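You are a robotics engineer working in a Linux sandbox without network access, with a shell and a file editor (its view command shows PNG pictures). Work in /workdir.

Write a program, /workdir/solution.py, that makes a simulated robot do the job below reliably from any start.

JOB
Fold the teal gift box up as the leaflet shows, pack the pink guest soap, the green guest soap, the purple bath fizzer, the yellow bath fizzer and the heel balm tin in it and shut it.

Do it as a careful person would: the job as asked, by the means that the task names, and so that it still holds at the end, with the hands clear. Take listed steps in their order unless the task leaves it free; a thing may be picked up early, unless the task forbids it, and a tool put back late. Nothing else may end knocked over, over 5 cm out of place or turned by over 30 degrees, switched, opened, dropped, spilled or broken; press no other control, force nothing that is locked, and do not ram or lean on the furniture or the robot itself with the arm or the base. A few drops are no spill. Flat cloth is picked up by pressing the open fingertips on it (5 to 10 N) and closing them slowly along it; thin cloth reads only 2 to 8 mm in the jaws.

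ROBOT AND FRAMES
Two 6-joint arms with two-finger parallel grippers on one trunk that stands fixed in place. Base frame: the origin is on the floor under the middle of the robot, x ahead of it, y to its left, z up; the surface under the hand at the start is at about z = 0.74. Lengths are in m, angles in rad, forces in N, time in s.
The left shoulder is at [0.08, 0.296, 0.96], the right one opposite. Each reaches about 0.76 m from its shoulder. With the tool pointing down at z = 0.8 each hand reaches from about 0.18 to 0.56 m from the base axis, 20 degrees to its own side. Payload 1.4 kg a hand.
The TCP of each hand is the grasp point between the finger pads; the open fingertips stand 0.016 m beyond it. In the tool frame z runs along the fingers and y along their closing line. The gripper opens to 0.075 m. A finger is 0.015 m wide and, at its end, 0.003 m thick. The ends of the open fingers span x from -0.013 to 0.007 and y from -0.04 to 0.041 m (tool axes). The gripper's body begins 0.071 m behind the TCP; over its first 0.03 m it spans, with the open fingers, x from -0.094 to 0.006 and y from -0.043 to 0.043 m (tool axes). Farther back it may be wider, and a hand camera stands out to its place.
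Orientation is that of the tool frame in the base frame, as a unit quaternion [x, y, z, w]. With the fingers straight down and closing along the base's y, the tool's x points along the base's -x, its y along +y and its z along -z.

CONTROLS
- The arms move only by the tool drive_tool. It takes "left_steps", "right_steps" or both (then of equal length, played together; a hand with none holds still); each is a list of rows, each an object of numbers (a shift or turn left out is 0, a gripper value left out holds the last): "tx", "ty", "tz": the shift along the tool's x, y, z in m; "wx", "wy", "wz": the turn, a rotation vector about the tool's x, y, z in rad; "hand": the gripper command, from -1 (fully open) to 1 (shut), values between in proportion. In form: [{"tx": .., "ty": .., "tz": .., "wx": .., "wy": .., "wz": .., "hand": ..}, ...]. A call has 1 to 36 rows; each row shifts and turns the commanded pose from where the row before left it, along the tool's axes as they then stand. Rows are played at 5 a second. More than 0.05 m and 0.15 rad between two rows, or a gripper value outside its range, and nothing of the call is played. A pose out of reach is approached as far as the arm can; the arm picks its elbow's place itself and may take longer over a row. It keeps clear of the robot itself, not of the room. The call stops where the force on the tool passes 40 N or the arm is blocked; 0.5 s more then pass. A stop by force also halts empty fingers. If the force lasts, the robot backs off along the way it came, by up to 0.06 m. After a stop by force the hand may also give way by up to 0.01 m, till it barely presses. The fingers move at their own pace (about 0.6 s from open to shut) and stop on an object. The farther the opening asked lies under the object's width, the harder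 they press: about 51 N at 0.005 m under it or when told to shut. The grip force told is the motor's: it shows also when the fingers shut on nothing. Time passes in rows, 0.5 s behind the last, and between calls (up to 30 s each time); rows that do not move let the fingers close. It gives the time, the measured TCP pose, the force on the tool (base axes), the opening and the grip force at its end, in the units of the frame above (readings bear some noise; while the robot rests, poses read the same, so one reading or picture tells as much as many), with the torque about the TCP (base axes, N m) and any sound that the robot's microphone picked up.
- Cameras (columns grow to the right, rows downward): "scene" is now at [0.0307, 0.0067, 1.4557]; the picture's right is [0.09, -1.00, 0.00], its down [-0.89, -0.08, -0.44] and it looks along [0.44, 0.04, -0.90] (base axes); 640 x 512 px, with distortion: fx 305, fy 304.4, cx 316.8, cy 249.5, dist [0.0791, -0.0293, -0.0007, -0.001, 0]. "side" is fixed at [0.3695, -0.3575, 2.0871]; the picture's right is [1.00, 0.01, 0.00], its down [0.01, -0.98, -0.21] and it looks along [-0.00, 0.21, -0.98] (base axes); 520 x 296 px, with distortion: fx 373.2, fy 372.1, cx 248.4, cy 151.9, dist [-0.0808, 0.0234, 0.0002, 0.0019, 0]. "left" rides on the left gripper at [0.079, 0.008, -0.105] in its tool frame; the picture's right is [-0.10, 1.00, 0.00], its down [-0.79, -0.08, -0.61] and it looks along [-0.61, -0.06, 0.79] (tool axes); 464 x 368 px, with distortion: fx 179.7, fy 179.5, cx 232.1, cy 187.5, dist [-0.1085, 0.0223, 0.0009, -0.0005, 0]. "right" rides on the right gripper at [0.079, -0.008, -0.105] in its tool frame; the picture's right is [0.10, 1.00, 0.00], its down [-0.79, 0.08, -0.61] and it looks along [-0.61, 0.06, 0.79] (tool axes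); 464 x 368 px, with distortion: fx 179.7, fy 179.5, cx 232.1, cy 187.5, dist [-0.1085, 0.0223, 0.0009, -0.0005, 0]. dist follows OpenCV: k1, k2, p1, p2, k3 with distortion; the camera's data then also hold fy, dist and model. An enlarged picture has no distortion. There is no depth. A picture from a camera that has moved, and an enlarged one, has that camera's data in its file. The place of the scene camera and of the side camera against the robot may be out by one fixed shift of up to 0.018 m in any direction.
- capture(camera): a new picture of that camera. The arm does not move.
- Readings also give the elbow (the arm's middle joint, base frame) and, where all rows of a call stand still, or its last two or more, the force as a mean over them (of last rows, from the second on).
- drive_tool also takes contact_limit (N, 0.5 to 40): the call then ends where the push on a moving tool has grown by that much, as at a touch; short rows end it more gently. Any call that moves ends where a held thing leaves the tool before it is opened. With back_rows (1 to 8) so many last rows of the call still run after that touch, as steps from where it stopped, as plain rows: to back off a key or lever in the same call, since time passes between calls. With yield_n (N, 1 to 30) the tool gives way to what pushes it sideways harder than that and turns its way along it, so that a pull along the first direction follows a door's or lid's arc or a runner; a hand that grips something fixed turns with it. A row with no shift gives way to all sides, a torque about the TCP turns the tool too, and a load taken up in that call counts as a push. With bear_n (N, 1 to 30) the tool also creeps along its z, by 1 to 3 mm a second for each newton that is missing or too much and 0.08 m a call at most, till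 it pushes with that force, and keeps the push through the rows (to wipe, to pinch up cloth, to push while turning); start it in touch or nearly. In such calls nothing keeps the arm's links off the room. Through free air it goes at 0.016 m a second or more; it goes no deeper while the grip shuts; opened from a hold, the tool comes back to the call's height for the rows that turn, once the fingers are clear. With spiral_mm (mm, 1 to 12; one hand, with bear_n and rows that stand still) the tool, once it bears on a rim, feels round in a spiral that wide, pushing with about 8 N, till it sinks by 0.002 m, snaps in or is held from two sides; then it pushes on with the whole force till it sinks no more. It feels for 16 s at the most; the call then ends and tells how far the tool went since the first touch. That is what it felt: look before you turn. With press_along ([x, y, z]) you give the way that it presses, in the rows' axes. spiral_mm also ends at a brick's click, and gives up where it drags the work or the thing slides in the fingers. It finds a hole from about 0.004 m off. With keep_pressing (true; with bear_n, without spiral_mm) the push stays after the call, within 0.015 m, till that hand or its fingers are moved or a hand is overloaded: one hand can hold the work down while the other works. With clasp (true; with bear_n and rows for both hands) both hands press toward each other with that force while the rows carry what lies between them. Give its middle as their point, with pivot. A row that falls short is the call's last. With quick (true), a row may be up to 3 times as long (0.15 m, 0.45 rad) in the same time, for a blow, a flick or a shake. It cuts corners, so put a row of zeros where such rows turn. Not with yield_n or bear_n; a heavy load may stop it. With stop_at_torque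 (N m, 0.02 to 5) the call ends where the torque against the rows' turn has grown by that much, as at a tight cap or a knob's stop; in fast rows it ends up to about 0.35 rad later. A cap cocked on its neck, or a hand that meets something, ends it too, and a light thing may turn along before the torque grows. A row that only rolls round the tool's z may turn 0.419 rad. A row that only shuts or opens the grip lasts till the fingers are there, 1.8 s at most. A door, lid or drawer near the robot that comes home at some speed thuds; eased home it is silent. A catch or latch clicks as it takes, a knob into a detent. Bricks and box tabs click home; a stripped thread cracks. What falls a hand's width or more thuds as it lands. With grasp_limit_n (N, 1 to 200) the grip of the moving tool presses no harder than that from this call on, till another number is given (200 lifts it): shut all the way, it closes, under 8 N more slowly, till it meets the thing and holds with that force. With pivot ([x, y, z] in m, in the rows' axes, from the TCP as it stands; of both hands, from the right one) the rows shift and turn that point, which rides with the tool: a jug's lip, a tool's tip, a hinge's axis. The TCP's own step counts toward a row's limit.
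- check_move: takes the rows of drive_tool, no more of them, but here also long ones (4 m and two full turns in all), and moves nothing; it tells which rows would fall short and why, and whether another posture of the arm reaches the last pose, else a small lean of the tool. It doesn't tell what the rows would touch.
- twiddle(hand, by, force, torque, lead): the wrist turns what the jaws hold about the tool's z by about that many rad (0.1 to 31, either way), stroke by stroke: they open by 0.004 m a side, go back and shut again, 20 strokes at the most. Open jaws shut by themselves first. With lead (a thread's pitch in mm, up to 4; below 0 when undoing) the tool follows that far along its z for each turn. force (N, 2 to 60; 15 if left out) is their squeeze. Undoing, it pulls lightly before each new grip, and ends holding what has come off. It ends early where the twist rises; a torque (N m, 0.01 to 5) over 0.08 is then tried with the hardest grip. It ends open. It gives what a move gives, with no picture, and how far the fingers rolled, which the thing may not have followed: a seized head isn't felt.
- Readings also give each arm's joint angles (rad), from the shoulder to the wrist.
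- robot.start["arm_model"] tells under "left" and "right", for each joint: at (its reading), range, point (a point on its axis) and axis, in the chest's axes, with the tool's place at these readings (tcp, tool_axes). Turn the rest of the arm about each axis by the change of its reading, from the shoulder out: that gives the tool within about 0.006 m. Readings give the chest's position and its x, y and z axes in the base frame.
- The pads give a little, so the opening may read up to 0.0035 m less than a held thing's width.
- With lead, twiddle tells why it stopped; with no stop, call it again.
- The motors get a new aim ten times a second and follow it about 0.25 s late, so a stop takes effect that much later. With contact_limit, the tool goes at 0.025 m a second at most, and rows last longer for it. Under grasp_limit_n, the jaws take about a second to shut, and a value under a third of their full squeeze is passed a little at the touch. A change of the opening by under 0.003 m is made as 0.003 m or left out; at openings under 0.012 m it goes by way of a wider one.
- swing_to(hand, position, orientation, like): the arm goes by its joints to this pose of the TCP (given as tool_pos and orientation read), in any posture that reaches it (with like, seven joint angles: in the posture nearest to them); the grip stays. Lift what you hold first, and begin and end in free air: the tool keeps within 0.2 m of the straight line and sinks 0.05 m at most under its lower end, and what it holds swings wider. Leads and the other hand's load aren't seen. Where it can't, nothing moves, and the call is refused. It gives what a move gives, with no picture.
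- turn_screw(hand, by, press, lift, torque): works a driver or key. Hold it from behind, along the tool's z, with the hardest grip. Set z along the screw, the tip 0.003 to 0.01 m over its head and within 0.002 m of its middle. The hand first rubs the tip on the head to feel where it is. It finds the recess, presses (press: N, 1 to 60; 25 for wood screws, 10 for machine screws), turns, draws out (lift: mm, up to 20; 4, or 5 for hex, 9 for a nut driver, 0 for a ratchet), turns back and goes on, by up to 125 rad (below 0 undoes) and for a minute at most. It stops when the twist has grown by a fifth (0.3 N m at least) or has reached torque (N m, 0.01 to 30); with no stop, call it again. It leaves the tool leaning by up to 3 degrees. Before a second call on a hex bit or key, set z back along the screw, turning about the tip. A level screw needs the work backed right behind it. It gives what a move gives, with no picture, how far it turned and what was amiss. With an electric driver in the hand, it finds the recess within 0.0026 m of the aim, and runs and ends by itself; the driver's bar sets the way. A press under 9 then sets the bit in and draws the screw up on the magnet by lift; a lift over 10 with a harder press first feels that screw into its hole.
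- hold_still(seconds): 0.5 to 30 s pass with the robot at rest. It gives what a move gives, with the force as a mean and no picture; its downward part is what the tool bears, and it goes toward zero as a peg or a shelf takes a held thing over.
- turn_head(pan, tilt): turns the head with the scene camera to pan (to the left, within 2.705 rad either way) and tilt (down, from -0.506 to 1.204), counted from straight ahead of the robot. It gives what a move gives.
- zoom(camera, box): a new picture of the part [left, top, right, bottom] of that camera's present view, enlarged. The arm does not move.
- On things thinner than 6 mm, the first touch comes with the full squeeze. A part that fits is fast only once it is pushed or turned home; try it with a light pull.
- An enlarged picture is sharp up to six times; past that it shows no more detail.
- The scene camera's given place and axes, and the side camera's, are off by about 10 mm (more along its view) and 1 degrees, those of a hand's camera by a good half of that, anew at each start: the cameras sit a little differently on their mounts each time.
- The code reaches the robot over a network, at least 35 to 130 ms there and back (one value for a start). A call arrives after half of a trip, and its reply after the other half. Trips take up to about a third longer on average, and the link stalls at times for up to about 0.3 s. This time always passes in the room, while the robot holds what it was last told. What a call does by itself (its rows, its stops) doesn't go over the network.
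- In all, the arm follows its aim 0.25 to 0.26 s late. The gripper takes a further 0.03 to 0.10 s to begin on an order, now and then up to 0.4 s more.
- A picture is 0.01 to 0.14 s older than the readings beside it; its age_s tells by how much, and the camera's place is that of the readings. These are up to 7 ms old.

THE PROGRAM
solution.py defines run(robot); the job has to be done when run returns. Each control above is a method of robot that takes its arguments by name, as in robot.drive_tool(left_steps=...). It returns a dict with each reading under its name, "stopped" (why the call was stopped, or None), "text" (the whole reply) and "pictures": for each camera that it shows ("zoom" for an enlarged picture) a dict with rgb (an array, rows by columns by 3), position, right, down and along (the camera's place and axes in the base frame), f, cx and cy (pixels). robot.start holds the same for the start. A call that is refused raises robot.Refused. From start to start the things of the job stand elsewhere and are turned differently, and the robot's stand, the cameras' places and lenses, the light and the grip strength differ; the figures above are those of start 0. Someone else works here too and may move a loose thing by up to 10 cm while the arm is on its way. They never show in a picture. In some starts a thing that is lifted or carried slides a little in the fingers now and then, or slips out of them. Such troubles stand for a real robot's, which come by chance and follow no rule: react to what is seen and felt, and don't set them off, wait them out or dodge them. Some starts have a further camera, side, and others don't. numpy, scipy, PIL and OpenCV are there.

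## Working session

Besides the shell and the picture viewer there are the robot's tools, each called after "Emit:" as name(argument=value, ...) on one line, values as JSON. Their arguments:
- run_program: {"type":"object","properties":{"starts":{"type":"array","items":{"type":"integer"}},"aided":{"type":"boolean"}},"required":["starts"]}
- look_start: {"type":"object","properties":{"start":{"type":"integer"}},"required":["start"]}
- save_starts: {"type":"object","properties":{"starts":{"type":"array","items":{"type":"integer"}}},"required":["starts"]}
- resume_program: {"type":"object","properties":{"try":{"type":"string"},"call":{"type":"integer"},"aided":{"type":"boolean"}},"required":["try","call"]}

Start 0 reads:
t: 0.0
left_tool_pos: [0.3158, 0.236, 1.0103]
left_orientation: [0.0, 1.0, -0.003, 0.0]
left_contact_force: [-0.6, -0.1, 0.6]
left_torque: [0.01, -0.01, 0.0]
left_grip_width: 0.075
left_grasp_force: 0.0
left_joint angles: [0.208, 0.136, 0.0, 1.559, 1.445, 1.566, 0.208]
left_elbow: [0.115, 0.2881, 1.2221]
right_tool_pos: [0.327, -0.0736, 0.9524]
right_orientation: [-0.001, 1.0, 0.008, 0.004]
right_contact_force: [-0.6, -1.1, -0.4]
right_torque: [-0.01, 0.02, 0.02]
right_grip_width: 0.075
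right_grasp_force: 0.0
right_joint angles: [0.627, 0.424, 0.0, 1.417, 1.285, 1.564, 0.625]
right_elbow: [0.164, -0.2252, 1.2011]
chest position: [0.0001, -0.0, 0.9599]
chest axes: [[1.0, 0.0, 0.0], [0.0, 1.0, 0.0], [0.0, 0.0, 1.0]]
head pan, tilt: [0.087, 1.112]
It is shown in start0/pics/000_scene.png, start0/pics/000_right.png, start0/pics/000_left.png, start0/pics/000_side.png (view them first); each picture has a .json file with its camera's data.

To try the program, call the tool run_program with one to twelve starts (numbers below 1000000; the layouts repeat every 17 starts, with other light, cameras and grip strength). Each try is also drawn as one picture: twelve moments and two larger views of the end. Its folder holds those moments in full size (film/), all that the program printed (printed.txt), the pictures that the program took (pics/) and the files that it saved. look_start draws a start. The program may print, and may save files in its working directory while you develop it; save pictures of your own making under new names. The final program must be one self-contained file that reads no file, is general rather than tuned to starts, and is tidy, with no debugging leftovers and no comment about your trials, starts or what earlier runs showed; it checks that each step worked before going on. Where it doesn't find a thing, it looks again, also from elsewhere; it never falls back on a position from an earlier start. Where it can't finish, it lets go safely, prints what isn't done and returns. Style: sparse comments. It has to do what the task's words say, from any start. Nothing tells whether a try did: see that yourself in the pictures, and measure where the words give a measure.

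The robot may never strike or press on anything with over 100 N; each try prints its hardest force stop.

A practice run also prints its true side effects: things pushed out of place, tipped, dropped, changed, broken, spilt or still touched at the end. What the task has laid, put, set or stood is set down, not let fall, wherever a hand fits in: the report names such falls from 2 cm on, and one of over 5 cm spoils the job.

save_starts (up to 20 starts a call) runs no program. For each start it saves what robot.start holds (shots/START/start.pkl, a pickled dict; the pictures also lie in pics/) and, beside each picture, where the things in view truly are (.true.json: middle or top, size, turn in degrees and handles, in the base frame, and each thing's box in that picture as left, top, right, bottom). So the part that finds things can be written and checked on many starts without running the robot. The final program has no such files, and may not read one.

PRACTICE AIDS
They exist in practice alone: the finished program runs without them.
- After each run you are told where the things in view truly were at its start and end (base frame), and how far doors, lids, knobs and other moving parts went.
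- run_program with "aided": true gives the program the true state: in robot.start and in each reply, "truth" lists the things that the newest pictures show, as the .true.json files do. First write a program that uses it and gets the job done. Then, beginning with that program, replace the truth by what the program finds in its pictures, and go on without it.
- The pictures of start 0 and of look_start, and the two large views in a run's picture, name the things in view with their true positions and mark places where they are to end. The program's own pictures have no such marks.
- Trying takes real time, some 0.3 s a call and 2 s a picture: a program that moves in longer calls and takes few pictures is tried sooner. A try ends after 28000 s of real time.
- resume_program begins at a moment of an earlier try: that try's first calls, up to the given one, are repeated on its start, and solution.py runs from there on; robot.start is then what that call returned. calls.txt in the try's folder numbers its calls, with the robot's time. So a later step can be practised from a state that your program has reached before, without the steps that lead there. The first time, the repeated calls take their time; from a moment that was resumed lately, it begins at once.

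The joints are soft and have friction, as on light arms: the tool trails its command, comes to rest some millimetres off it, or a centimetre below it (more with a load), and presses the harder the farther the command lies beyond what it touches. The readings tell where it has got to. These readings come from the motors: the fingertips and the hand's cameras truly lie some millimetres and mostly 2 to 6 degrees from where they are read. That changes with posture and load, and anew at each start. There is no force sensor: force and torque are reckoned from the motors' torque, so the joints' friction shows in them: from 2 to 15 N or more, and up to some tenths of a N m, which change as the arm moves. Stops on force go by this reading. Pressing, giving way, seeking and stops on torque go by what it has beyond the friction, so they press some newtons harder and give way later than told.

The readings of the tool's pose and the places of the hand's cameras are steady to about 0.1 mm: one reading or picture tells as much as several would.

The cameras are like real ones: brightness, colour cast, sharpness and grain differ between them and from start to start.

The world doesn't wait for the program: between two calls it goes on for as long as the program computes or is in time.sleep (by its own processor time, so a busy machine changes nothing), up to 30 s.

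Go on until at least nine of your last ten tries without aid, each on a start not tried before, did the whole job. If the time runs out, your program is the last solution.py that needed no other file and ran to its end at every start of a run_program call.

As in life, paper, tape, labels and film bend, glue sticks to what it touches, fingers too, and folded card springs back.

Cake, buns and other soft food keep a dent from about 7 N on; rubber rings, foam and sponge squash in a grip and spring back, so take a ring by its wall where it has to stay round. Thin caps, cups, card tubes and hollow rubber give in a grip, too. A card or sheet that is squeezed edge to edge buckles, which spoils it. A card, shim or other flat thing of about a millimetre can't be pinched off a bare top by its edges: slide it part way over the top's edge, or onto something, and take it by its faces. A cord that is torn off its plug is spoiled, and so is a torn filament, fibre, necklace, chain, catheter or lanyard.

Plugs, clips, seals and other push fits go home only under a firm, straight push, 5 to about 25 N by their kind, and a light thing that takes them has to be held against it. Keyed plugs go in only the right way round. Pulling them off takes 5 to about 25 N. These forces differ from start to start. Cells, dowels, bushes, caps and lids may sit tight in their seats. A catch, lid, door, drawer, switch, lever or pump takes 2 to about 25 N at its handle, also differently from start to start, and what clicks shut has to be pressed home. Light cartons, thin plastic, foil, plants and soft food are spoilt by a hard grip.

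```bash
cd /workdir; ls -laR . | head -50; for f in start0/pics/*.json; do echo $f; cat $f; echo; done; nproc; free -g; python3 -V; pip list 2>/dev/null | head -80
```

```text
.:
total 16
drwxr-xr-x  4 agent agent 4096 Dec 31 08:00 .
drwxr-xr-x 22 root  root  4096 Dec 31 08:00 ..
drwxr-xr-x  2 agent agent 4096 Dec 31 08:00 pics
drwxr-xr-x  3 agent agent 4096 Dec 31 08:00 start0

./pics:
total 8
drwxr-xr-x 2 agent agent 4096 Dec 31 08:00 .
drwxr-xr-x 4 agent agent 4096 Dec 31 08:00 ..

./start0:
total 12
drwxr-xr-x 3 agent agent 4096 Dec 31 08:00 .
drwxr-xr-x 4 agent agent 4096 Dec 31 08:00 ..
drwxr-xr-x 2 agent agent 4096 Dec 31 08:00 pics

./start0/pics:
total 1224
drwxr-xr-x 2 agent agent   4096 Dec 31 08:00 .
drwxr-xr-x 3 agent agent   4096 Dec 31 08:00 ..
-rw-r--r-- 1 agent agent    278 Jan  1  1970 000_left.json
-rw-r--r-- 1 agent agent 273267 Jan  1  1970 000_left.png
-rw-r--r-- 1 agent agent    276 Jan  1  1970 000_right.json
-rw-r--r-- 1 agent agent 272626 Jan  1  1970 000_right.png
-rw-r--r-- 1 agent agent    277 Jan  1  1970 000_scene.json
-rw-r--r-- 1 agent agent 446280 Jan  1  1970 000_scene.png
-rw-r--r-- 1 agent agent    276 Jan  1  1970 000_side.json
-rw-r--r-- 1 agent agent 230323 Jan  1  1970 000_side.png
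start0/pics/000_left.json
{"position": [0.2377, 0.2431, 1.1163], "right": [0.0978, 0.9952, -0.0064], "down": [0.7868, -0.0734, 0.6128], "along": [0.6093, -0.065, -0.7902], "f": 179.7, "cx": 232.1, "cy": 187.5, "fy": 179.5, "dist": [-0.1085, 0.0223, 0.0009, -0.0005, 0], "model": "radial", "age_s": 0.051}
start0/pics/000_right.json
{"position": [0.2463, -0.0835, 1.0577], "right": [-0.0995, 0.995, 0.0141], "down": [0.781, 0.0693, 0.6207], "along": [0.6166, 0.0727, -0.7839], "f": 179.7, "cx": 232.1, "cy": 187.5, "fy": 179.5, "dist": [-0.1085, 0.0223, 0.0009, -0.0005, 0], "model": "radial", "age_s": 0.048}
start0/pics/000_scene.json
{"position": [0.0307, 0.0067, 1.4557], "right": [0.0868, -0.9962, 0.0], "down": [-0.8931, -0.0778, -0.4431], "along": [0.4414, 0.0385, -0.8965], "f": 305.0, "cx": 316.8, "cy": 249.5, "fy": 304.4, "dist": [0.0791, -0.0293, -0.0007, -0.001, 0], "model": "radial", "age_s": 0.025}
start0/pics/000_side.json
{"position": [0.3695, -0.3575, 2.0871], "right": [0.9999, 0.0115, 0.0], "down": [0.0113, -0.9784, -0.2065], "along": [-0.0024, 0.2065, -0.9784], "f": 373.2, "cx": 248.4, "cy": 151.9, "fy": 372.1, "dist": [-0.0808, 0.0234, 0.0002, 0.0019, 0], "model": "radial", "age_s": 0.043}
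2
               total        used        free      shared  buff/cache   available
Mem:               3           0           3           0           0           3
Swap:              0           0           0
Python 3.13.15
```

View /workdir/start0/pics/000_scene.png

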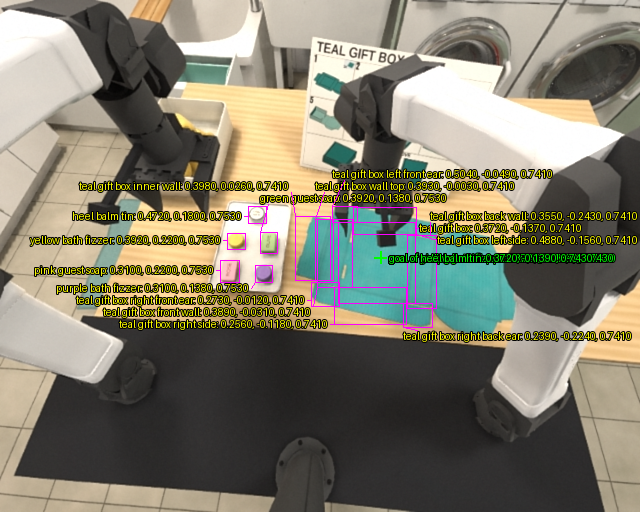

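View /workdir/start0/pics/000_right.png

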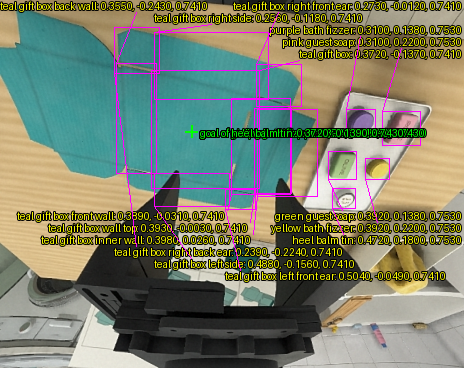

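View /workdir/start0/pics/000_left.png

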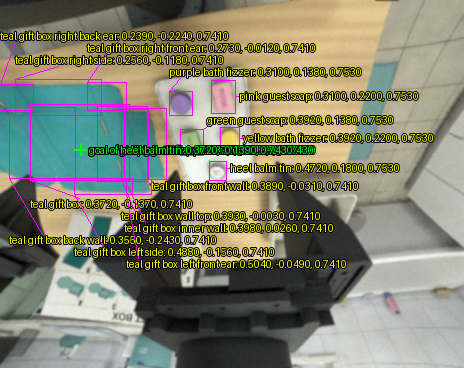

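View /workdir/start0/pics/000_side.png

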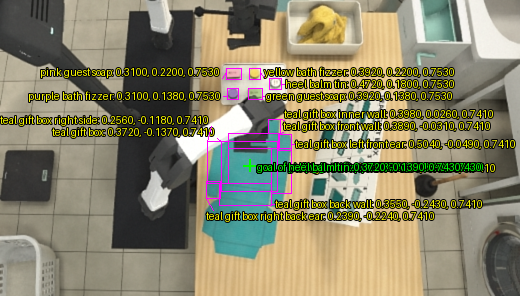

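Emit:
save_starts(starts=[0,1,2,3,4,5,6,7,8,9,10,11,12,13,14,15,16])

```text
shots/0: start.pkl, pics/000_scene.true.json, pics/000_right.true.json, pics/000_left.true.json, pics/000_side.true.json
shots/1: start.pkl, pics/000_scene.true.json, pics/000_right.true.json, pics/000_left.true.json, pics/000_side.true.json
shots/2: start.pkl, pics/000_scene.true.json, pics/000_right.true.json, pics/000_left.true.json, pics/000_side.true.json
shots/3: start.pkl, pics/000_scene.true.json, pics/000_right.true.json, pics/000_left.true.json, pics/000_side.true.json
shots/4: start.pkl, pics/000_scene.true.json, pics/000_right.true.json, pics/000_left.true.json, pics/000_side.true.json
shots/5: start.pkl, pics/000_scene.true.json, pics/000_right.true.json, pics/000_left.true.json, pics/000_side.true.json
shots/6: start.pkl, pics/000_scene.true.json, pics/000_right.true.json, pics/000_left.true.json, pics/000_side.true.json
shots/7: start.pkl, pics/000_scene.true.json, pics/000_right.true.json, pics/000_left.true.json, pics/000_side.true.json
shots/8: start.pkl, pics/000_scene.true.json, pics/000_right.true.json, pics/000_left.true.json, pics/000_side.true.json
shots/9: start.pkl, pics/000_scene.true.json, pics/000_right.true.json, pics/000_left.true.json, pics/000_side.true.json
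shots/10: start.pkl, pics/000_scene.true.json, pics/000_right.true.json, pics/000_left.true.json, pics/000_side.true.json
shots/11: start.pkl, pics/000_scene.true.json, pics/000_right.true.json, pics/000_left.true.json, pics/000_side.true.json
shots/12: start.pkl, pics/000_scene.true.json, pics/000_right.true.json, pics/000_left.true.json, pics/000_side.true.json
shots/13: start.pkl, pics/000_scene.true.json, pics/000_right.true.json, pics/000_left.true.json, pics/000_side.true.json
shots/14: start.pkl, pics/000_scene.true.json, pics/000_right.true.json, pics/000_left.true.json, pics/000_side.true.json
shots/15: start.pkl, pics/000_scene.true.json, pics/000_right.true.json, pics/000_left.true.json, pics/000_side.true.json
shots/16: start.pkl, pics/000_scene.true.json, pics/000_right.true.json, pics/000_left.true.json, pics/000_side.true.json
```

```bash
cd /workdir; ls shots/0/pics; cat shots/0/pics/000_scene.true.json; echo; python3 -c "
import pickle
s=pickle.load(open('shots/0/start.pkl','rb'))
for k,v in s.items():
    if k=='pictures':
        for c,p in v.items(): print(c,{a:(b if a!='rgb' else b.shape) for a,b in p.items()})
    else: print(k,':',v)
"; python3 -c "import cv2,scipy,numpy;print(cv2.__version__,scipy.__version__,numpy.__version__)"; python3 -c "import matplotlib"; python3 -c "import mujoco"
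```

```text
000_left.json
000_left.png
000_left.true.json
000_right.json
000_right.png
000_right.true.json
000_scene.json
000_scene.png
000_scene.true.json
000_side.json
000_side.png
000_side.true.json
{"time_s": 0.0, "things": [{"name": "teal gift box", "centre": [0.372, -0.137, 0.741], "size": [0.183, 0.163, 0.003], "yaw": 171.0, "tilt": 0, "foot_top_z": [0.74, 0.743], "box": [338, 222, 415, 303]}, {"name": "pink guest soap", "centre": [0.31, 0.22, 0.753], "size": [0.036, 0.054, 0.019], "yaw": -87.0, "tilt": 0, "foot_top_z": [0.744, 0.763], "box": [220, 260, 239, 282]}, {"name": "teal gift box inside", "top": [0.372, -0.139, 0.743], "size": [0.156, 0.126], "yaw": 171.0}, {"name": "green guest soap", "centre": [0.392, 0.138, 0.753], "size": [0.036, 0.054, 0.019], "yaw": -87.0, "tilt": 0, "foot_top_z": [0.744, 0.763], "box": [260, 232, 277, 253]}, {"name": "purple bath fizzer", "centre": [0.31, 0.138, 0.753], "size": [0.04, 0.04, 0.019], "yaw": -90.0, "tilt": 0, "foot_top_z": [0.744, 0.763], "box": [255, 265, 272, 282]}, {"name": "yellow bath fizzer", "centre": [0.392, 0.22, 0.753], "size": [0.04, 0.04, 0.019], "yaw": -90.0, "tilt": 0, "foot_top_z": [0.744, 0.763], "box": [227, 233, 245, 249]}, {"name": "heel balm tin", "centre": [0.472, 0.18, 0.753], "size": [0.042, 0.042, 0.018], "yaw": -90.0, "tilt": 0, "foot_top_z": [0.744, 0.762], "box": [248, 206, 266, 223]}, {"name": "teal gift box front wall", "centre": [0.389, -0.031, 0.741], "moves": "turns", "axis": [0.99, -0.16, 0.0], "pivot": [0.385, -0.056, 0.741], "now": -0.0, "shut_open": [90.0, 0.0], "box": [317, 219, 352, 287]}, {"name": "teal gift box right side", "centre": [0.256, -0.118, 0.741], "moves": "turns", "axis": [0.16, 0.99, 0.0], "pivot": [0.281, -0.122, 0.741], "now": 0.0, "shut_open": [90.0, 0.0], "box":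 [334, 287, 406, 324]}, {"name": "teal gift box right front ear", "centre": [0.273, -0.012, 0.741], "handles": [[0.281, 0.009, 0.741]], "moves": "turns", "axis": [0.99, -0.16, 0.0], "pivot": [0.268, -0.041, 0.741], "now": -0.0, "shut_open": [90.0, 0.0], "box": [311, 282, 339, 306]}, {"name": "teal gift box wall top", "centre": [0.393, -0.003, 0.741], "moves": "turns", "axis": [0.99, -0.16, 0.0], "pivot": [0.393, -0.006, 0.741], "now": -0.0, "shut_open": [90.0, 0.0], "box": [315, 219, 333, 280]}, {"name": "teal gift box inner wall", "centre": [0.398, 0.026, 0.741], "handles": [[0.401, 0.042, 0.741]], "moves": "turns", "axis": [0.99, -0.16, 0.0], "pivot": [0.394, 0.001, 0.741], "now": -0.0, "shut_open": [90.0, 0.0], "box": [295, 216, 330, 280]}, {"name": "teal gift box back wall", "centre": [0.355, -0.243, 0.741], "moves": "turns", "axis": [-0.99, 0.16, 0.0], "pivot": [0.359, -0.218, 0.741], "now": -0.0, "shut_open": [90.0, 0.0], "box": [407, 235, 436, 308]}, {"name": "teal gift box right back ear", "centre": [0.239, -0.224, 0.741], "handles": [[0.24, -0.246, 0.741]], "moves": "turns", "axis": [-0.99, 0.16, 0.0], "pivot": [0.243, -0.196, 0.741], "now": 0.0, "shut_open": [90.0, 0.0], "box": [403, 303, 432, 327]}, {"name": "teal gift box left side", "centre": [0.488, -0.156, 0.741], "moves": "turns", "axis": [-0.16, -0.99, 0.0], "pivot": [0.462, -0.151, 0.741], "now": 0.0, "shut_open": [90.0, 0.0], "box": [353, 207, 416, 234]}, {"name": "teal gift box left front ear", "centre": [0.504, -0.049, 0.741], "handles": [[0.498, -0.025, 0.741]], "moves": "turns", "axis": [0.99, -0.16, 0.0], "pivot": [0.5, -0.078, 0.741], "now": -0.0, "shut_open": [90.0, 0.0], "box": [332, 206, 357, 222]}]}
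stopped : None
text : t: 0.0
left_tool_pos: [0.3158, 0.236, 1.0103]
left_orientation: [0.0, 1.0, -0.003, 0.0]
left_contact_force: [-0.6, -0.1, 0.6]
left_torque: [0.01, -0.01, 0.0]
left_grip_width: 0.075
left_grasp_force: 0.0
left_joint angles: [0.208, 0.136, 0.0, 1.559, 1.445, 1.566, 0.208]
left_elbow: [0.115, 0.2881, 1.2221]
right_tool_pos: [0.327, -0.0736, 0.9524]
right_orientation: [-0.001, 1.0, 0.008, 0.004]
right_contact_force: [-0.6, -1.1, -0.4]
right_torque: [-0.01, 0.02, 0.02]
right_grip_width: 0.075
right_grasp_force: 0.0
right_joint angles: [0.627, 0.424, 0.0, 1.417, 1.285, 1.564, 0.625]
right_elbow: [0.164, -0.2252, 1.2011]
chest position: [0.0001, -0.0, 0.9599]
chest axes: [[1.0, 0.0, 0.0], [0.0, 1.0, 0.0], [0.0, 0.0, 1.0]]
head pan, tilt: [0.087, 1.112]
t : 0.0
left_tool_pos : [0.3158, 0.236, 1.0103]
left_orientation : [0.0, 1.0, -0.003, 0.0]
left_contact_force : [-0.6, -0.1, 0.6]
left_torque : [0.01, -0.01, 0.0]
left_grip_width : 0.075
left_grasp_force : 0.0
left_joint angles : [0.208, 0.136, 0.0, 1.559, 1.445, 1.566, 0.208]
left_elbow : [0.115, 0.2881, 1.2221]
right_tool_pos : [0.327, -0.0736, 0.9524]
right_orientation : [-0.001, 1.0, 0.008, 0.004]
right_contact_force : [-0.6, -1.1, -0.4]
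right_torque : [-0.01, 0.02, 0.02]
right_grip_width : 0.075
right_grasp_force : 0.0
right_joint angles : [0.627, 0.424, 0.0, 1.417, 1.285, 1.564, 0.625]
right_elbow : [0.164, -0.2252, 1.2011]
chest position : [0.0001, -0.0, 0.9599]
chest axes : [[1.0, 0.0, 0.0], [0.0, 1.0, 0.0], [0.0, 0.0, 1.0]]
head pan, tilt : [0.087, 1.112]
scene {'position': array([0.0307, 0.0067, 1.4557]), 'right': array([ 0.0868, -0.9962,  0.    ]), 'down': array([-0.8931, -0.0778, -0.4431]), 'along': array([ 0.4414,  0.0385, -0.8965]), 'f': 305.0, 'cx': 316.8, 'cy': 249.5, 'fy': 304.4, 'dist': array([ 0.0791, -0.0293, -0.0007, -0.001 ,  0.    ]), 'model': 'radial', 'age_s': 0.025, 'rgb': (512, 640, 3)}
right {'position': array([ 0.2463, -0.0835,  1.0577]), 'right': array([-0.0995,  0.995 ,  0.0141]), 'down': array([0.781 , 0.0693, 0.6207]), 'along': array([ 0.6166,  0.0727, -0.7839]), 'f': 179.7, 'cx': 232.1, 'cy': 187.5, 'fy': 179.5, 'dist': array([-0.1085,  0.0223,  0.0009, -0.0005,  0.    ]), 'model': 'radial', 'age_s': 0.048, 'rgb': (368, 464, 3)}
left {'position': array([0.2377, 0.2431, 1.1163]), 'right': array([ 0.0978,  0.9952, -0.0064]), 'down': array([ 0.7868, -0.0734,  0.6128]), 'along': array([ 0.6093, -0.065 , -0.7902]), 'f': 179.7, 'cx': 232.1, 'cy': 187.5, 'fy': 179.5, 'dist': array([-0.1085,  0.0223,  0.0009, -0.0005,  0.    ]), 'model': 'radial', 'age_s': 0.051, 'rgb': (368, 464, 3)}
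side {'position': array([ 0.3695, -0.3575,  2.0871]), 'right': array([0.9999, 0.0115, 0.    ]), 'down': array([ 0.0113, -0.9784, -0.2065]), 'along': array([-0.0024,  0.2065, -0.9784]), 'f': 373.2, 'cx': 248.4, 'cy': 151.9, 'fy': 372.1, 'dist': array([-0.0808,  0.0234,  0.0002,  0.0019,  0.    ]), 'model': 'radial', 'age_s': 0.043, 'rgb': (296, 520, 3)}
arm_model : {'left': {'at': [0.20735, 0.13666, 0.0, 1.55823, 1.44583, 1.56469, 0.20735], 'range': [[-2.58309, 3.01942], [-1.53589, 2.05949], [0.0, 0.0], [0.03491, 3.05433], [-1.53589, 1.53589], [0.03491, 3.10669], [-2.05949, 2.05949]], 'point': [[0.06, 0.3, -0.0409], [0.0796, 0.2959, 0.0], [0.0796, 0.2959, 0.0], [0.1148, 0.2885, 0.2615], [0.3599, 0.2369, 0.2908], [0.3987, 0.2288, 0.2168], [0.36, 0.2367, 0.1815]], 'axis': [[0.0, 0.0, -1.0], [0.2059, 0.9786, 0.0], [0.0, 0.0, 0.0], [0.2059, 0.9786, 0.0], [0.2059, 0.9786, 0.0], [0.9786, -0.2059, 0.0009], [0.0004, 0.0061, 1.0]], 'slides': [False, False, False, False, False, False, False], 'tcp': [0.3159, 0.2359, 0.0505], 'tool_axes': [[-1.0, 0.0, 0.0004], [0.0, 1.0, -0.0061], [-0.0004, -0.0061, -1.0]]}, 'right': {'at': [0.62622, 0.42359, 0.0, 1.41773, 1.28386, 1.56329, 0.62396], 'range': [[-2.58309, 3.01942], [-1.53589, 2.05949], [0.0, 0.0], [0.03491, 3.05433], [-1.53589, 1.53589], [0.03491, 3.10669], [-2.05949, 2.05949]], 'point': [[0.06, -0.3, -0.0409], [0.0762, -0.2883, 0.0], [0.0762, -0.2883, 0.0], [0.1641, -0.2247, 0.2407], [0.3684, -0.0769, 0.233], [0.4014, -0.0531, 0.1597], [0.3697, -0.0757, 0.1237]], 'axis': [[0.0, 0.0, 1.0], [-0.5861, 0.8102, 0.0], [0.0, 0.0, 0.0], [-0.5861, 0.8102, 0.0], [-0.5861, 0.8102, 0.0], [-0.8101, -0.586, -0.0163], [0.0088, 0.0157, -0.9998]], 'slides': [False, False, False, False, False, False, False], 'tcp': [0.3268, -0.0737, -0.0076], 'tool_axes':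 [[-1.0, -0.0022, -0.0089], [-0.0024, 0.9999, 0.0156], [0.0088, 0.0157, -0.9998]]}}
4.12.0 1.16.1 2.3.5Traceback (most recent call last):
  File "<string>", line 1, in <module>
    import matplotlib
ModuleNotFoundError: No module named 'matplotlib'
```

```bash
cd /workdir; python3 -c "import mujoco; print(mujoco.__version__)"; python3 - <<'E'
import json,pickle,numpy as np
from PIL import Image
for s in range(17):
    T={}
    import glob
    for f in glob.glob(f'shots/{s}/pics/*.true.json'):
        for t in json.load(open(f))['things']: T[t['name']]=t
    st=pickle.load(open(f'shots/{s}/start.pkl','rb'))
    b=T['teal gift box']
    print(s,list(st['pictures']),b['centre'],b['size'],b['yaw'],st['chest position'],st['head pan, tilt'])
    for n,t in T.items():
        if 'teal' not in n: print('     ',n,t.get('centre'),t.get('size'),t.get('yaw'))
    if s==0 or s==3: print([n for n in T])
ims=[pickle.load(open(f'shots/{s}/start.pkl','rb'))['pictures']['scene']['rgb'] for s in range(17)]
for k in range(3):
    sub=ims[k*6:k*6+6]
    while len(sub)<6: sub.append(sub[0]*0)
    Image.fromarray(np.vstack([np.hstack(sub[:3]),np.hstack(sub[3:])])).save(f'pics/ov{k}.png')
E
```

```text
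3.10.0
0 ['scene', 'right', 'left', 'side'] [0.372, -0.137, 0.741] [0.183, 0.163, 0.003] 171.0 [0.0001, -0.0, 0.9599] [0.087, 1.112]
      pink guest soap [0.31, 0.22, 0.753] [0.036, 0.054, 0.019] -87.0
      green guest soap [0.392, 0.138, 0.753] [0.036, 0.054, 0.019] -87.0
      purple bath fizzer [0.31, 0.138, 0.753] [0.04, 0.04, 0.019] -90.0
      yellow bath fizzer [0.392, 0.22, 0.753] [0.04, 0.04, 0.019] -90.0
      heel balm tin [0.472, 0.18, 0.753] [0.042, 0.042, 0.018] -90.0
['teal gift box', 'pink guest soap', 'teal gift box inside', 'green guest soap', 'purple bath fizzer', 'yellow bath fizzer', 'heel balm tin', 'teal gift box front wall', 'teal gift box right side', 'teal gift box right front ear', 'teal gift box wall top', 'teal gift box inner wall', 'teal gift box back wall', 'teal gift box right back ear', 'teal gift box left side', 'teal gift box left front ear']
1 ['scene', 'right', 'left', 'side'] [0.427, -0.32, 0.741] [0.183, 0.163, 0.003] 178.0 [-0.0, 0.0, 0.9599] [-0.344, 1.04]
      pink guest soap [0.6, -0.019, 0.753] [0.036, 0.054, 0.019] 95.0
      green guest soap [0.516, 0.061, 0.753] [0.036, 0.054, 0.019] 95.0
      purple bath fizzer [0.598, 0.063, 0.753] [0.04, 0.04, 0.019] 92.0
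      yellow bath fizzer [0.518, -0.021, 0.753] [0.04, 0.04, 0.019] 92.0
      heel balm tin [0.437, 0.017, 0.753] [0.042, 0.042, 0.018] 92.0
2 ['scene', 'right', 'left', 'side'] [0.42, -0.166, 0.741] [0.183, 0.163, 0.003] 169.0 [0.0001, -0.0001, 0.96] [-0.333, 1.021]
      pink guest soap [0.31, 0.17, 0.753] [0.036, 0.054, 0.019] -87.0
      green guest soap [0.392, 0.088, 0.753] [0.036, 0.054, 0.019] -87.0
      purple bath fizzer [0.31, 0.088, 0.753] [0.04, 0.04, 0.019] -90.0
      yellow bath fizzer [0.392, 0.17, 0.753] [0.04, 0.04, 0.019] -90.0
      heel balm tin [0.472, 0.13, 0.753] [0.042, 0.042, 0.018] -90.0
      soap tray [0.39, 0.13, 0.745] [0.17, 0.25, 0.011] -90.0
3 ['scene', 'right', 'left', 'side'] [0.299, -0.21, 0.741] [0.183, 0.163, 0.003] 177.0 [0.0002, -0.0, 0.9601] [-0.087, 1.066]
      pink guest soap [0.466, 0.097, 0.753] [0.036, 0.054, 0.019] 99.0
      green guest soap [0.376, 0.17, 0.753] [0.036, 0.054, 0.019] 99.0
      purple bath fizzer [0.458, 0.179, 0.753] [0.04, 0.04, 0.019] 96.0
      yellow bath fizzer [0.385, 0.089, 0.753] [0.04, 0.04, 0.019] 96.0
      heel balm tin [0.301, 0.12, 0.753] [0.042, 0.042, 0.018] 96.0
      soap tray [0.383, 0.129, 0.745] [0.17, 0.25, 0.011] 96.0
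['teal gift box', 'pink guest soap', 'teal gift box inside', 'green guest soap', 'purple bath fizzer', 'yellow bath fizzer', 'heel balm tin', 'teal gift box wall top', 'teal gift box front wall', 'teal gift box inner wall', 'teal gift box right front ear', 'soap tray', 'teal gift box right side', 'teal gift box left front ear', 'teal gift box left side', 'teal gift box back wall']
4 ['scene', 'right', 'left', 'side'] [0.413, -0.161, 0.741] [0.183, 0.163, 0.003] 170.0 [-0.0002, 0.0001, 0.9602] [0.0, 1.07]
      pink guest soap [0.31, 0.17, 0.753] [0.036, 0.054, 0.019] -87.0
      green guest soap [0.392, 0.088, 0.753] [0.036, 0.054, 0.019] -87.0
      purple bath fizzer [0.31, 0.088, 0.753] [0.04, 0.04, 0.019] -90.0
      yellow bath fizzer [0.392, 0.17, 0.753] [0.04, 0.04, 0.019] -90.0
      heel balm tin [0.472, 0.13, 0.753] [0.042, 0.042, 0.018] -90.0
      soap tray [0.39, 0.13, 0.745] [0.17, 0.25, 0.011] -90.0
5 ['scene', 'right', 'left', 'side'] [0.441, -0.243, 0.741] [0.183, 0.163, 0.003] 174.0 [-0.0001, 0.0001, 0.9599] [-0.428, 1.1]
      pink guest soap [0.451, 0.084, 0.753] [0.036, 0.054, 0.019] -82.0
      green guest soap [0.54, 0.009, 0.753] [0.036, 0.054, 0.019] -82.0
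      purple bath fizzer [0.458, 0.002, 0.753] [0.04, 0.04, 0.019] -85.0
      yellow bath fizzer [0.532, 0.091, 0.753] [0.04, 0.04, 0.019] -85.0
      heel balm tin [0.616, 0.059, 0.753] [0.042, 0.042, 0.018] -85.0
      soap tray [0.534, 0.051, 0.745] [0.17, 0.25, 0.011] -85.0
6 ['scene', 'right', 'left', 'side'] [0.485, -0.113, 0.741] [0.183, 0.163, 0.003] -159.0 [-0.0001, -0.0, 0.9599] [-0.099, 1.04]
      pink guest soap [0.41, 0.22, 0.753] [0.036, 0.054, 0.019] -87.0
      green guest soap [0.492, 0.138, 0.753] [0.036, 0.054, 0.019] -87.0
      purple bath fizzer [0.41, 0.138, 0.753] [0.04, 0.04, 0.019] -90.0
      yellow bath fizzer [0.492, 0.22, 0.753] [0.04, 0.04, 0.019] -90.0
      heel balm tin [0.572, 0.18, 0.753] [0.042, 0.042, 0.018] -90.0
      soap tray [0.49, 0.18, 0.745] [0.17, 0.25, 0.011] -90.0
7 ['scene', 'right', 'left', 'side'] [0.474, -0.176, 0.741] [0.183, 0.163, 0.003] -172.0 [0.0002, -0.0, 0.96] [-0.112, 1.037]
      pink guest soap [0.41, 0.22, 0.753] [0.036, 0.054, 0.019] -87.0
      green guest soap [0.492, 0.138, 0.753] [0.036, 0.054, 0.019] -87.0
      purple bath fizzer [0.41, 0.138, 0.753] [0.04, 0.04, 0.019] -90.0
      yellow bath fizzer [0.492, 0.22, 0.753] [0.04, 0.04, 0.019] -90.0
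      heel balm tin [0.572, 0.18, 0.753] [0.042, 0.042, 0.018] -90.0
      soap tray [0.49, 0.18, 0.745] [0.17, 0.25, 0.011] -90.0
8 ['scene', 'right', 'left', 'side'] [0.42, -0.257, 0.741] [0.183, 0.163, 0.003] 175.0 [-0.0001, -0.0001, 0.9601] [-0.325, 1.108]
      pink guest soap [0.36, 0.07, 0.753] [0.036, 0.054, 0.019] -87.0
      green guest soap [0.442, -0.012, 0.753] [0.036, 0.054, 0.019] -87.0
      purple bath fizzer [0.36, -0.012, 0.753] [0.04, 0.04, 0.019] -90.0
      yellow bath fizzer [0.442, 0.07, 0.753] [0.04, 0.04, 0.019] -90.0
      heel balm tin [0.522, 0.03, 0.753] [0.042, 0.042, 0.018] -90.0
      soap tray [0.44, 0.03, 0.745] [0.17, 0.25, 0.011] -90.0
9 ['scene', 'right', 'left', 'side'] [0.463, -0.099, 0.741] [0.183, 0.163, 0.003] -150.0 [0.0, -0.0001, 0.9599] [0.075, 1.033]
      pink guest soap [0.41, 0.27, 0.753] [0.036, 0.054, 0.019] -87.0
      green guest soap [0.492, 0.188, 0.753] [0.036, 0.054, 0.019] -87.0
      purple bath fizzer [0.41, 0.188, 0.753] [0.04, 0.04, 0.019] -90.0
      yellow bath fizzer [0.492, 0.27, 0.753] [0.04, 0.04, 0.019] -90.0
      heel balm tin [0.572, 0.23, 0.753] [0.042, 0.042, 0.018] -90.0
      soap tray [0.49, 0.23, 0.745] [0.17, 0.25, 0.011] -90.0
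10 ['scene', 'right', 'left', 'side'] [0.466, -0.238, 0.741] [0.183, 0.163, 0.003] -172.0 [-0.0001, -0.0001, 0.96] [-0.531, 1.124]
      pink guest soap [0.394, 0.106, 0.753] [0.036, 0.054, 0.019] -85.0
      green guest soap [0.479, 0.027, 0.753] [0.036, 0.054, 0.019] -85.0
      purple bath fizzer [0.397, 0.024, 0.753] [0.04, 0.04, 0.019] -88.0
      yellow bath fizzer [0.475, 0.109, 0.753] [0.04, 0.04, 0.019] -88.0
      heel balm tin [0.557, 0.072, 0.753] [0.042, 0.042, 0.018] -88.0
11 ['scene', 'right', 'left', 'side'] [0.413, -0.122, 0.741] [0.183, 0.163, 0.003] 170.0 [-0.0001, 0.0001, 0.9599] [0.293, 1.129]
      pink guest soap [0.31, 0.27, 0.753] [0.036, 0.054, 0.019] -87.0
      green guest soap [0.392, 0.188, 0.753] [0.036, 0.054, 0.019] -87.0
      purple bath fizzer [0.31, 0.188, 0.753] [0.04, 0.04, 0.019] -90.0
      yellow bath fizzer [0.392, 0.27, 0.753] [0.04, 0.04, 0.019] -90.0
      heel balm tin [0.472, 0.23, 0.753] [0.042, 0.042, 0.018] -90.0
      soap tray [0.39, 0.23, 0.745] [0.17, 0.25, 0.011] -90.0
12 ['scene', 'right', 'left', 'side'] [0.471, -0.276, 0.741] [0.183, 0.163, 0.003] 179.0 [-0.0001, 0.0002, 0.9601] [-0.468, 1.121]
      pink guest soap [0.41, 0.12, 0.753] [0.036, 0.054, 0.019] -87.0
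      green guest soap [0.492, 0.038, 0.753] [0.036, 0.054, 0.019] -87.0
      purple bath fizzer [0.41, 0.038, 0.753] [0.04, 0.04, 0.019] -90.0
      yellow bath fizzer [0.492, 0.12, 0.753] [0.04, 0.04, 0.019] -90.0
      heel balm tin [0.572, 0.08, 0.753] [0.042, 0.042, 0.018] -90.0
13 ['scene', 'right', 'left', 'side'] [0.317, -0.194, 0.741] [0.183, 0.163, 0.003] -158.0 [0.0, -0.0001, 0.9599] [-0.131, 1.168]
      pink guest soap [0.26, 0.17, 0.753] [0.036, 0.054, 0.019] -87.0
      green guest soap [0.342, 0.088, 0.753] [0.036, 0.054, 0.019] -87.0
      purple bath fizzer [0.26, 0.088, 0.753] [0.04, 0.04, 0.019] -90.0
      yellow bath fizzer [0.342, 0.17, 0.753] [0.04, 0.04, 0.019] -90.0
      heel balm tin [0.422, 0.13, 0.753] [0.042, 0.042, 0.018] -90.0
      soap tray [0.34, 0.13, 0.745] [0.17, 0.25, 0.011] -90.0
14 ['scene', 'right', 'left', 'side'] [0.399, -0.158, 0.741] [0.183, 0.163, 0.003] -172.0 [0.0001, -0.0001, 0.9599] [-0.115, 1.115]
      pink guest soap [0.31, 0.17, 0.753] [0.036, 0.054, 0.019] -87.0
      green guest soap [0.392, 0.088, 0.753] [0.036, 0.054, 0.019] -87.0
      purple bath fizzer [0.31, 0.088, 0.753] [0.04, 0.04, 0.019] -90.0
      yellow bath fizzer [0.392, 0.17, 0.753] [0.04, 0.04, 0.019] -90.0
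      heel balm tin [0.472, 0.13, 0.753] [0.042, 0.042, 0.018] -90.0
      soap tray [0.39, 0.13, 0.745] [0.17, 0.25, 0.011] -90.0
15 ['scene', 'right', 'left', 'side'] [0.41, -0.134, 0.741] [0.183, 0.163, 0.003] -175.0 [0.0, -0.0001, 0.9598] [-0.04, 1.11]
      pink guest soap [0.31, 0.22, 0.753] [0.036, 0.054, 0.019] -87.0
      green guest soap [0.392, 0.138, 0.753] [0.036, 0.054, 0.019] -87.0
      purple bath fizzer [0.31, 0.138, 0.753] [0.04, 0.04, 0.019] -90.0
      yellow bath fizzer [0.392, 0.22, 0.753] [0.04, 0.04, 0.019] -90.0
      heel balm tin [0.472, 0.18, 0.753] [0.042, 0.042, 0.018] -90.0
      soap tray [0.39, 0.18, 0.745] [0.17, 0.25, 0.011] -90.0
16 ['scene', 'right', 'left', 'side'] [0.395, -0.282, 0.741] [0.183, 0.163, 0.003] 162.0 [0.0001, -0.0001, 0.9601] [-0.297, 1.108]
      pink guest soap [0.309, 0.175, 0.753] [0.036, 0.054, 0.019] -89.0
      green guest soap [0.388, 0.089, 0.753] [0.036, 0.054, 0.019] -89.0
      purple bath fizzer [0.306, 0.093, 0.753] [0.04, 0.04, 0.019] -92.0
      yellow bath fizzer [0.391, 0.171, 0.753] [0.04, 0.04, 0.019] -92.0
      heel balm tin [0.469, 0.128, 0.753] [0.042, 0.042, 0.018] -92.0
      soap tray [0.387, 0.131, 0.745] [0.17, 0.25, 0.011] -92.0
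```

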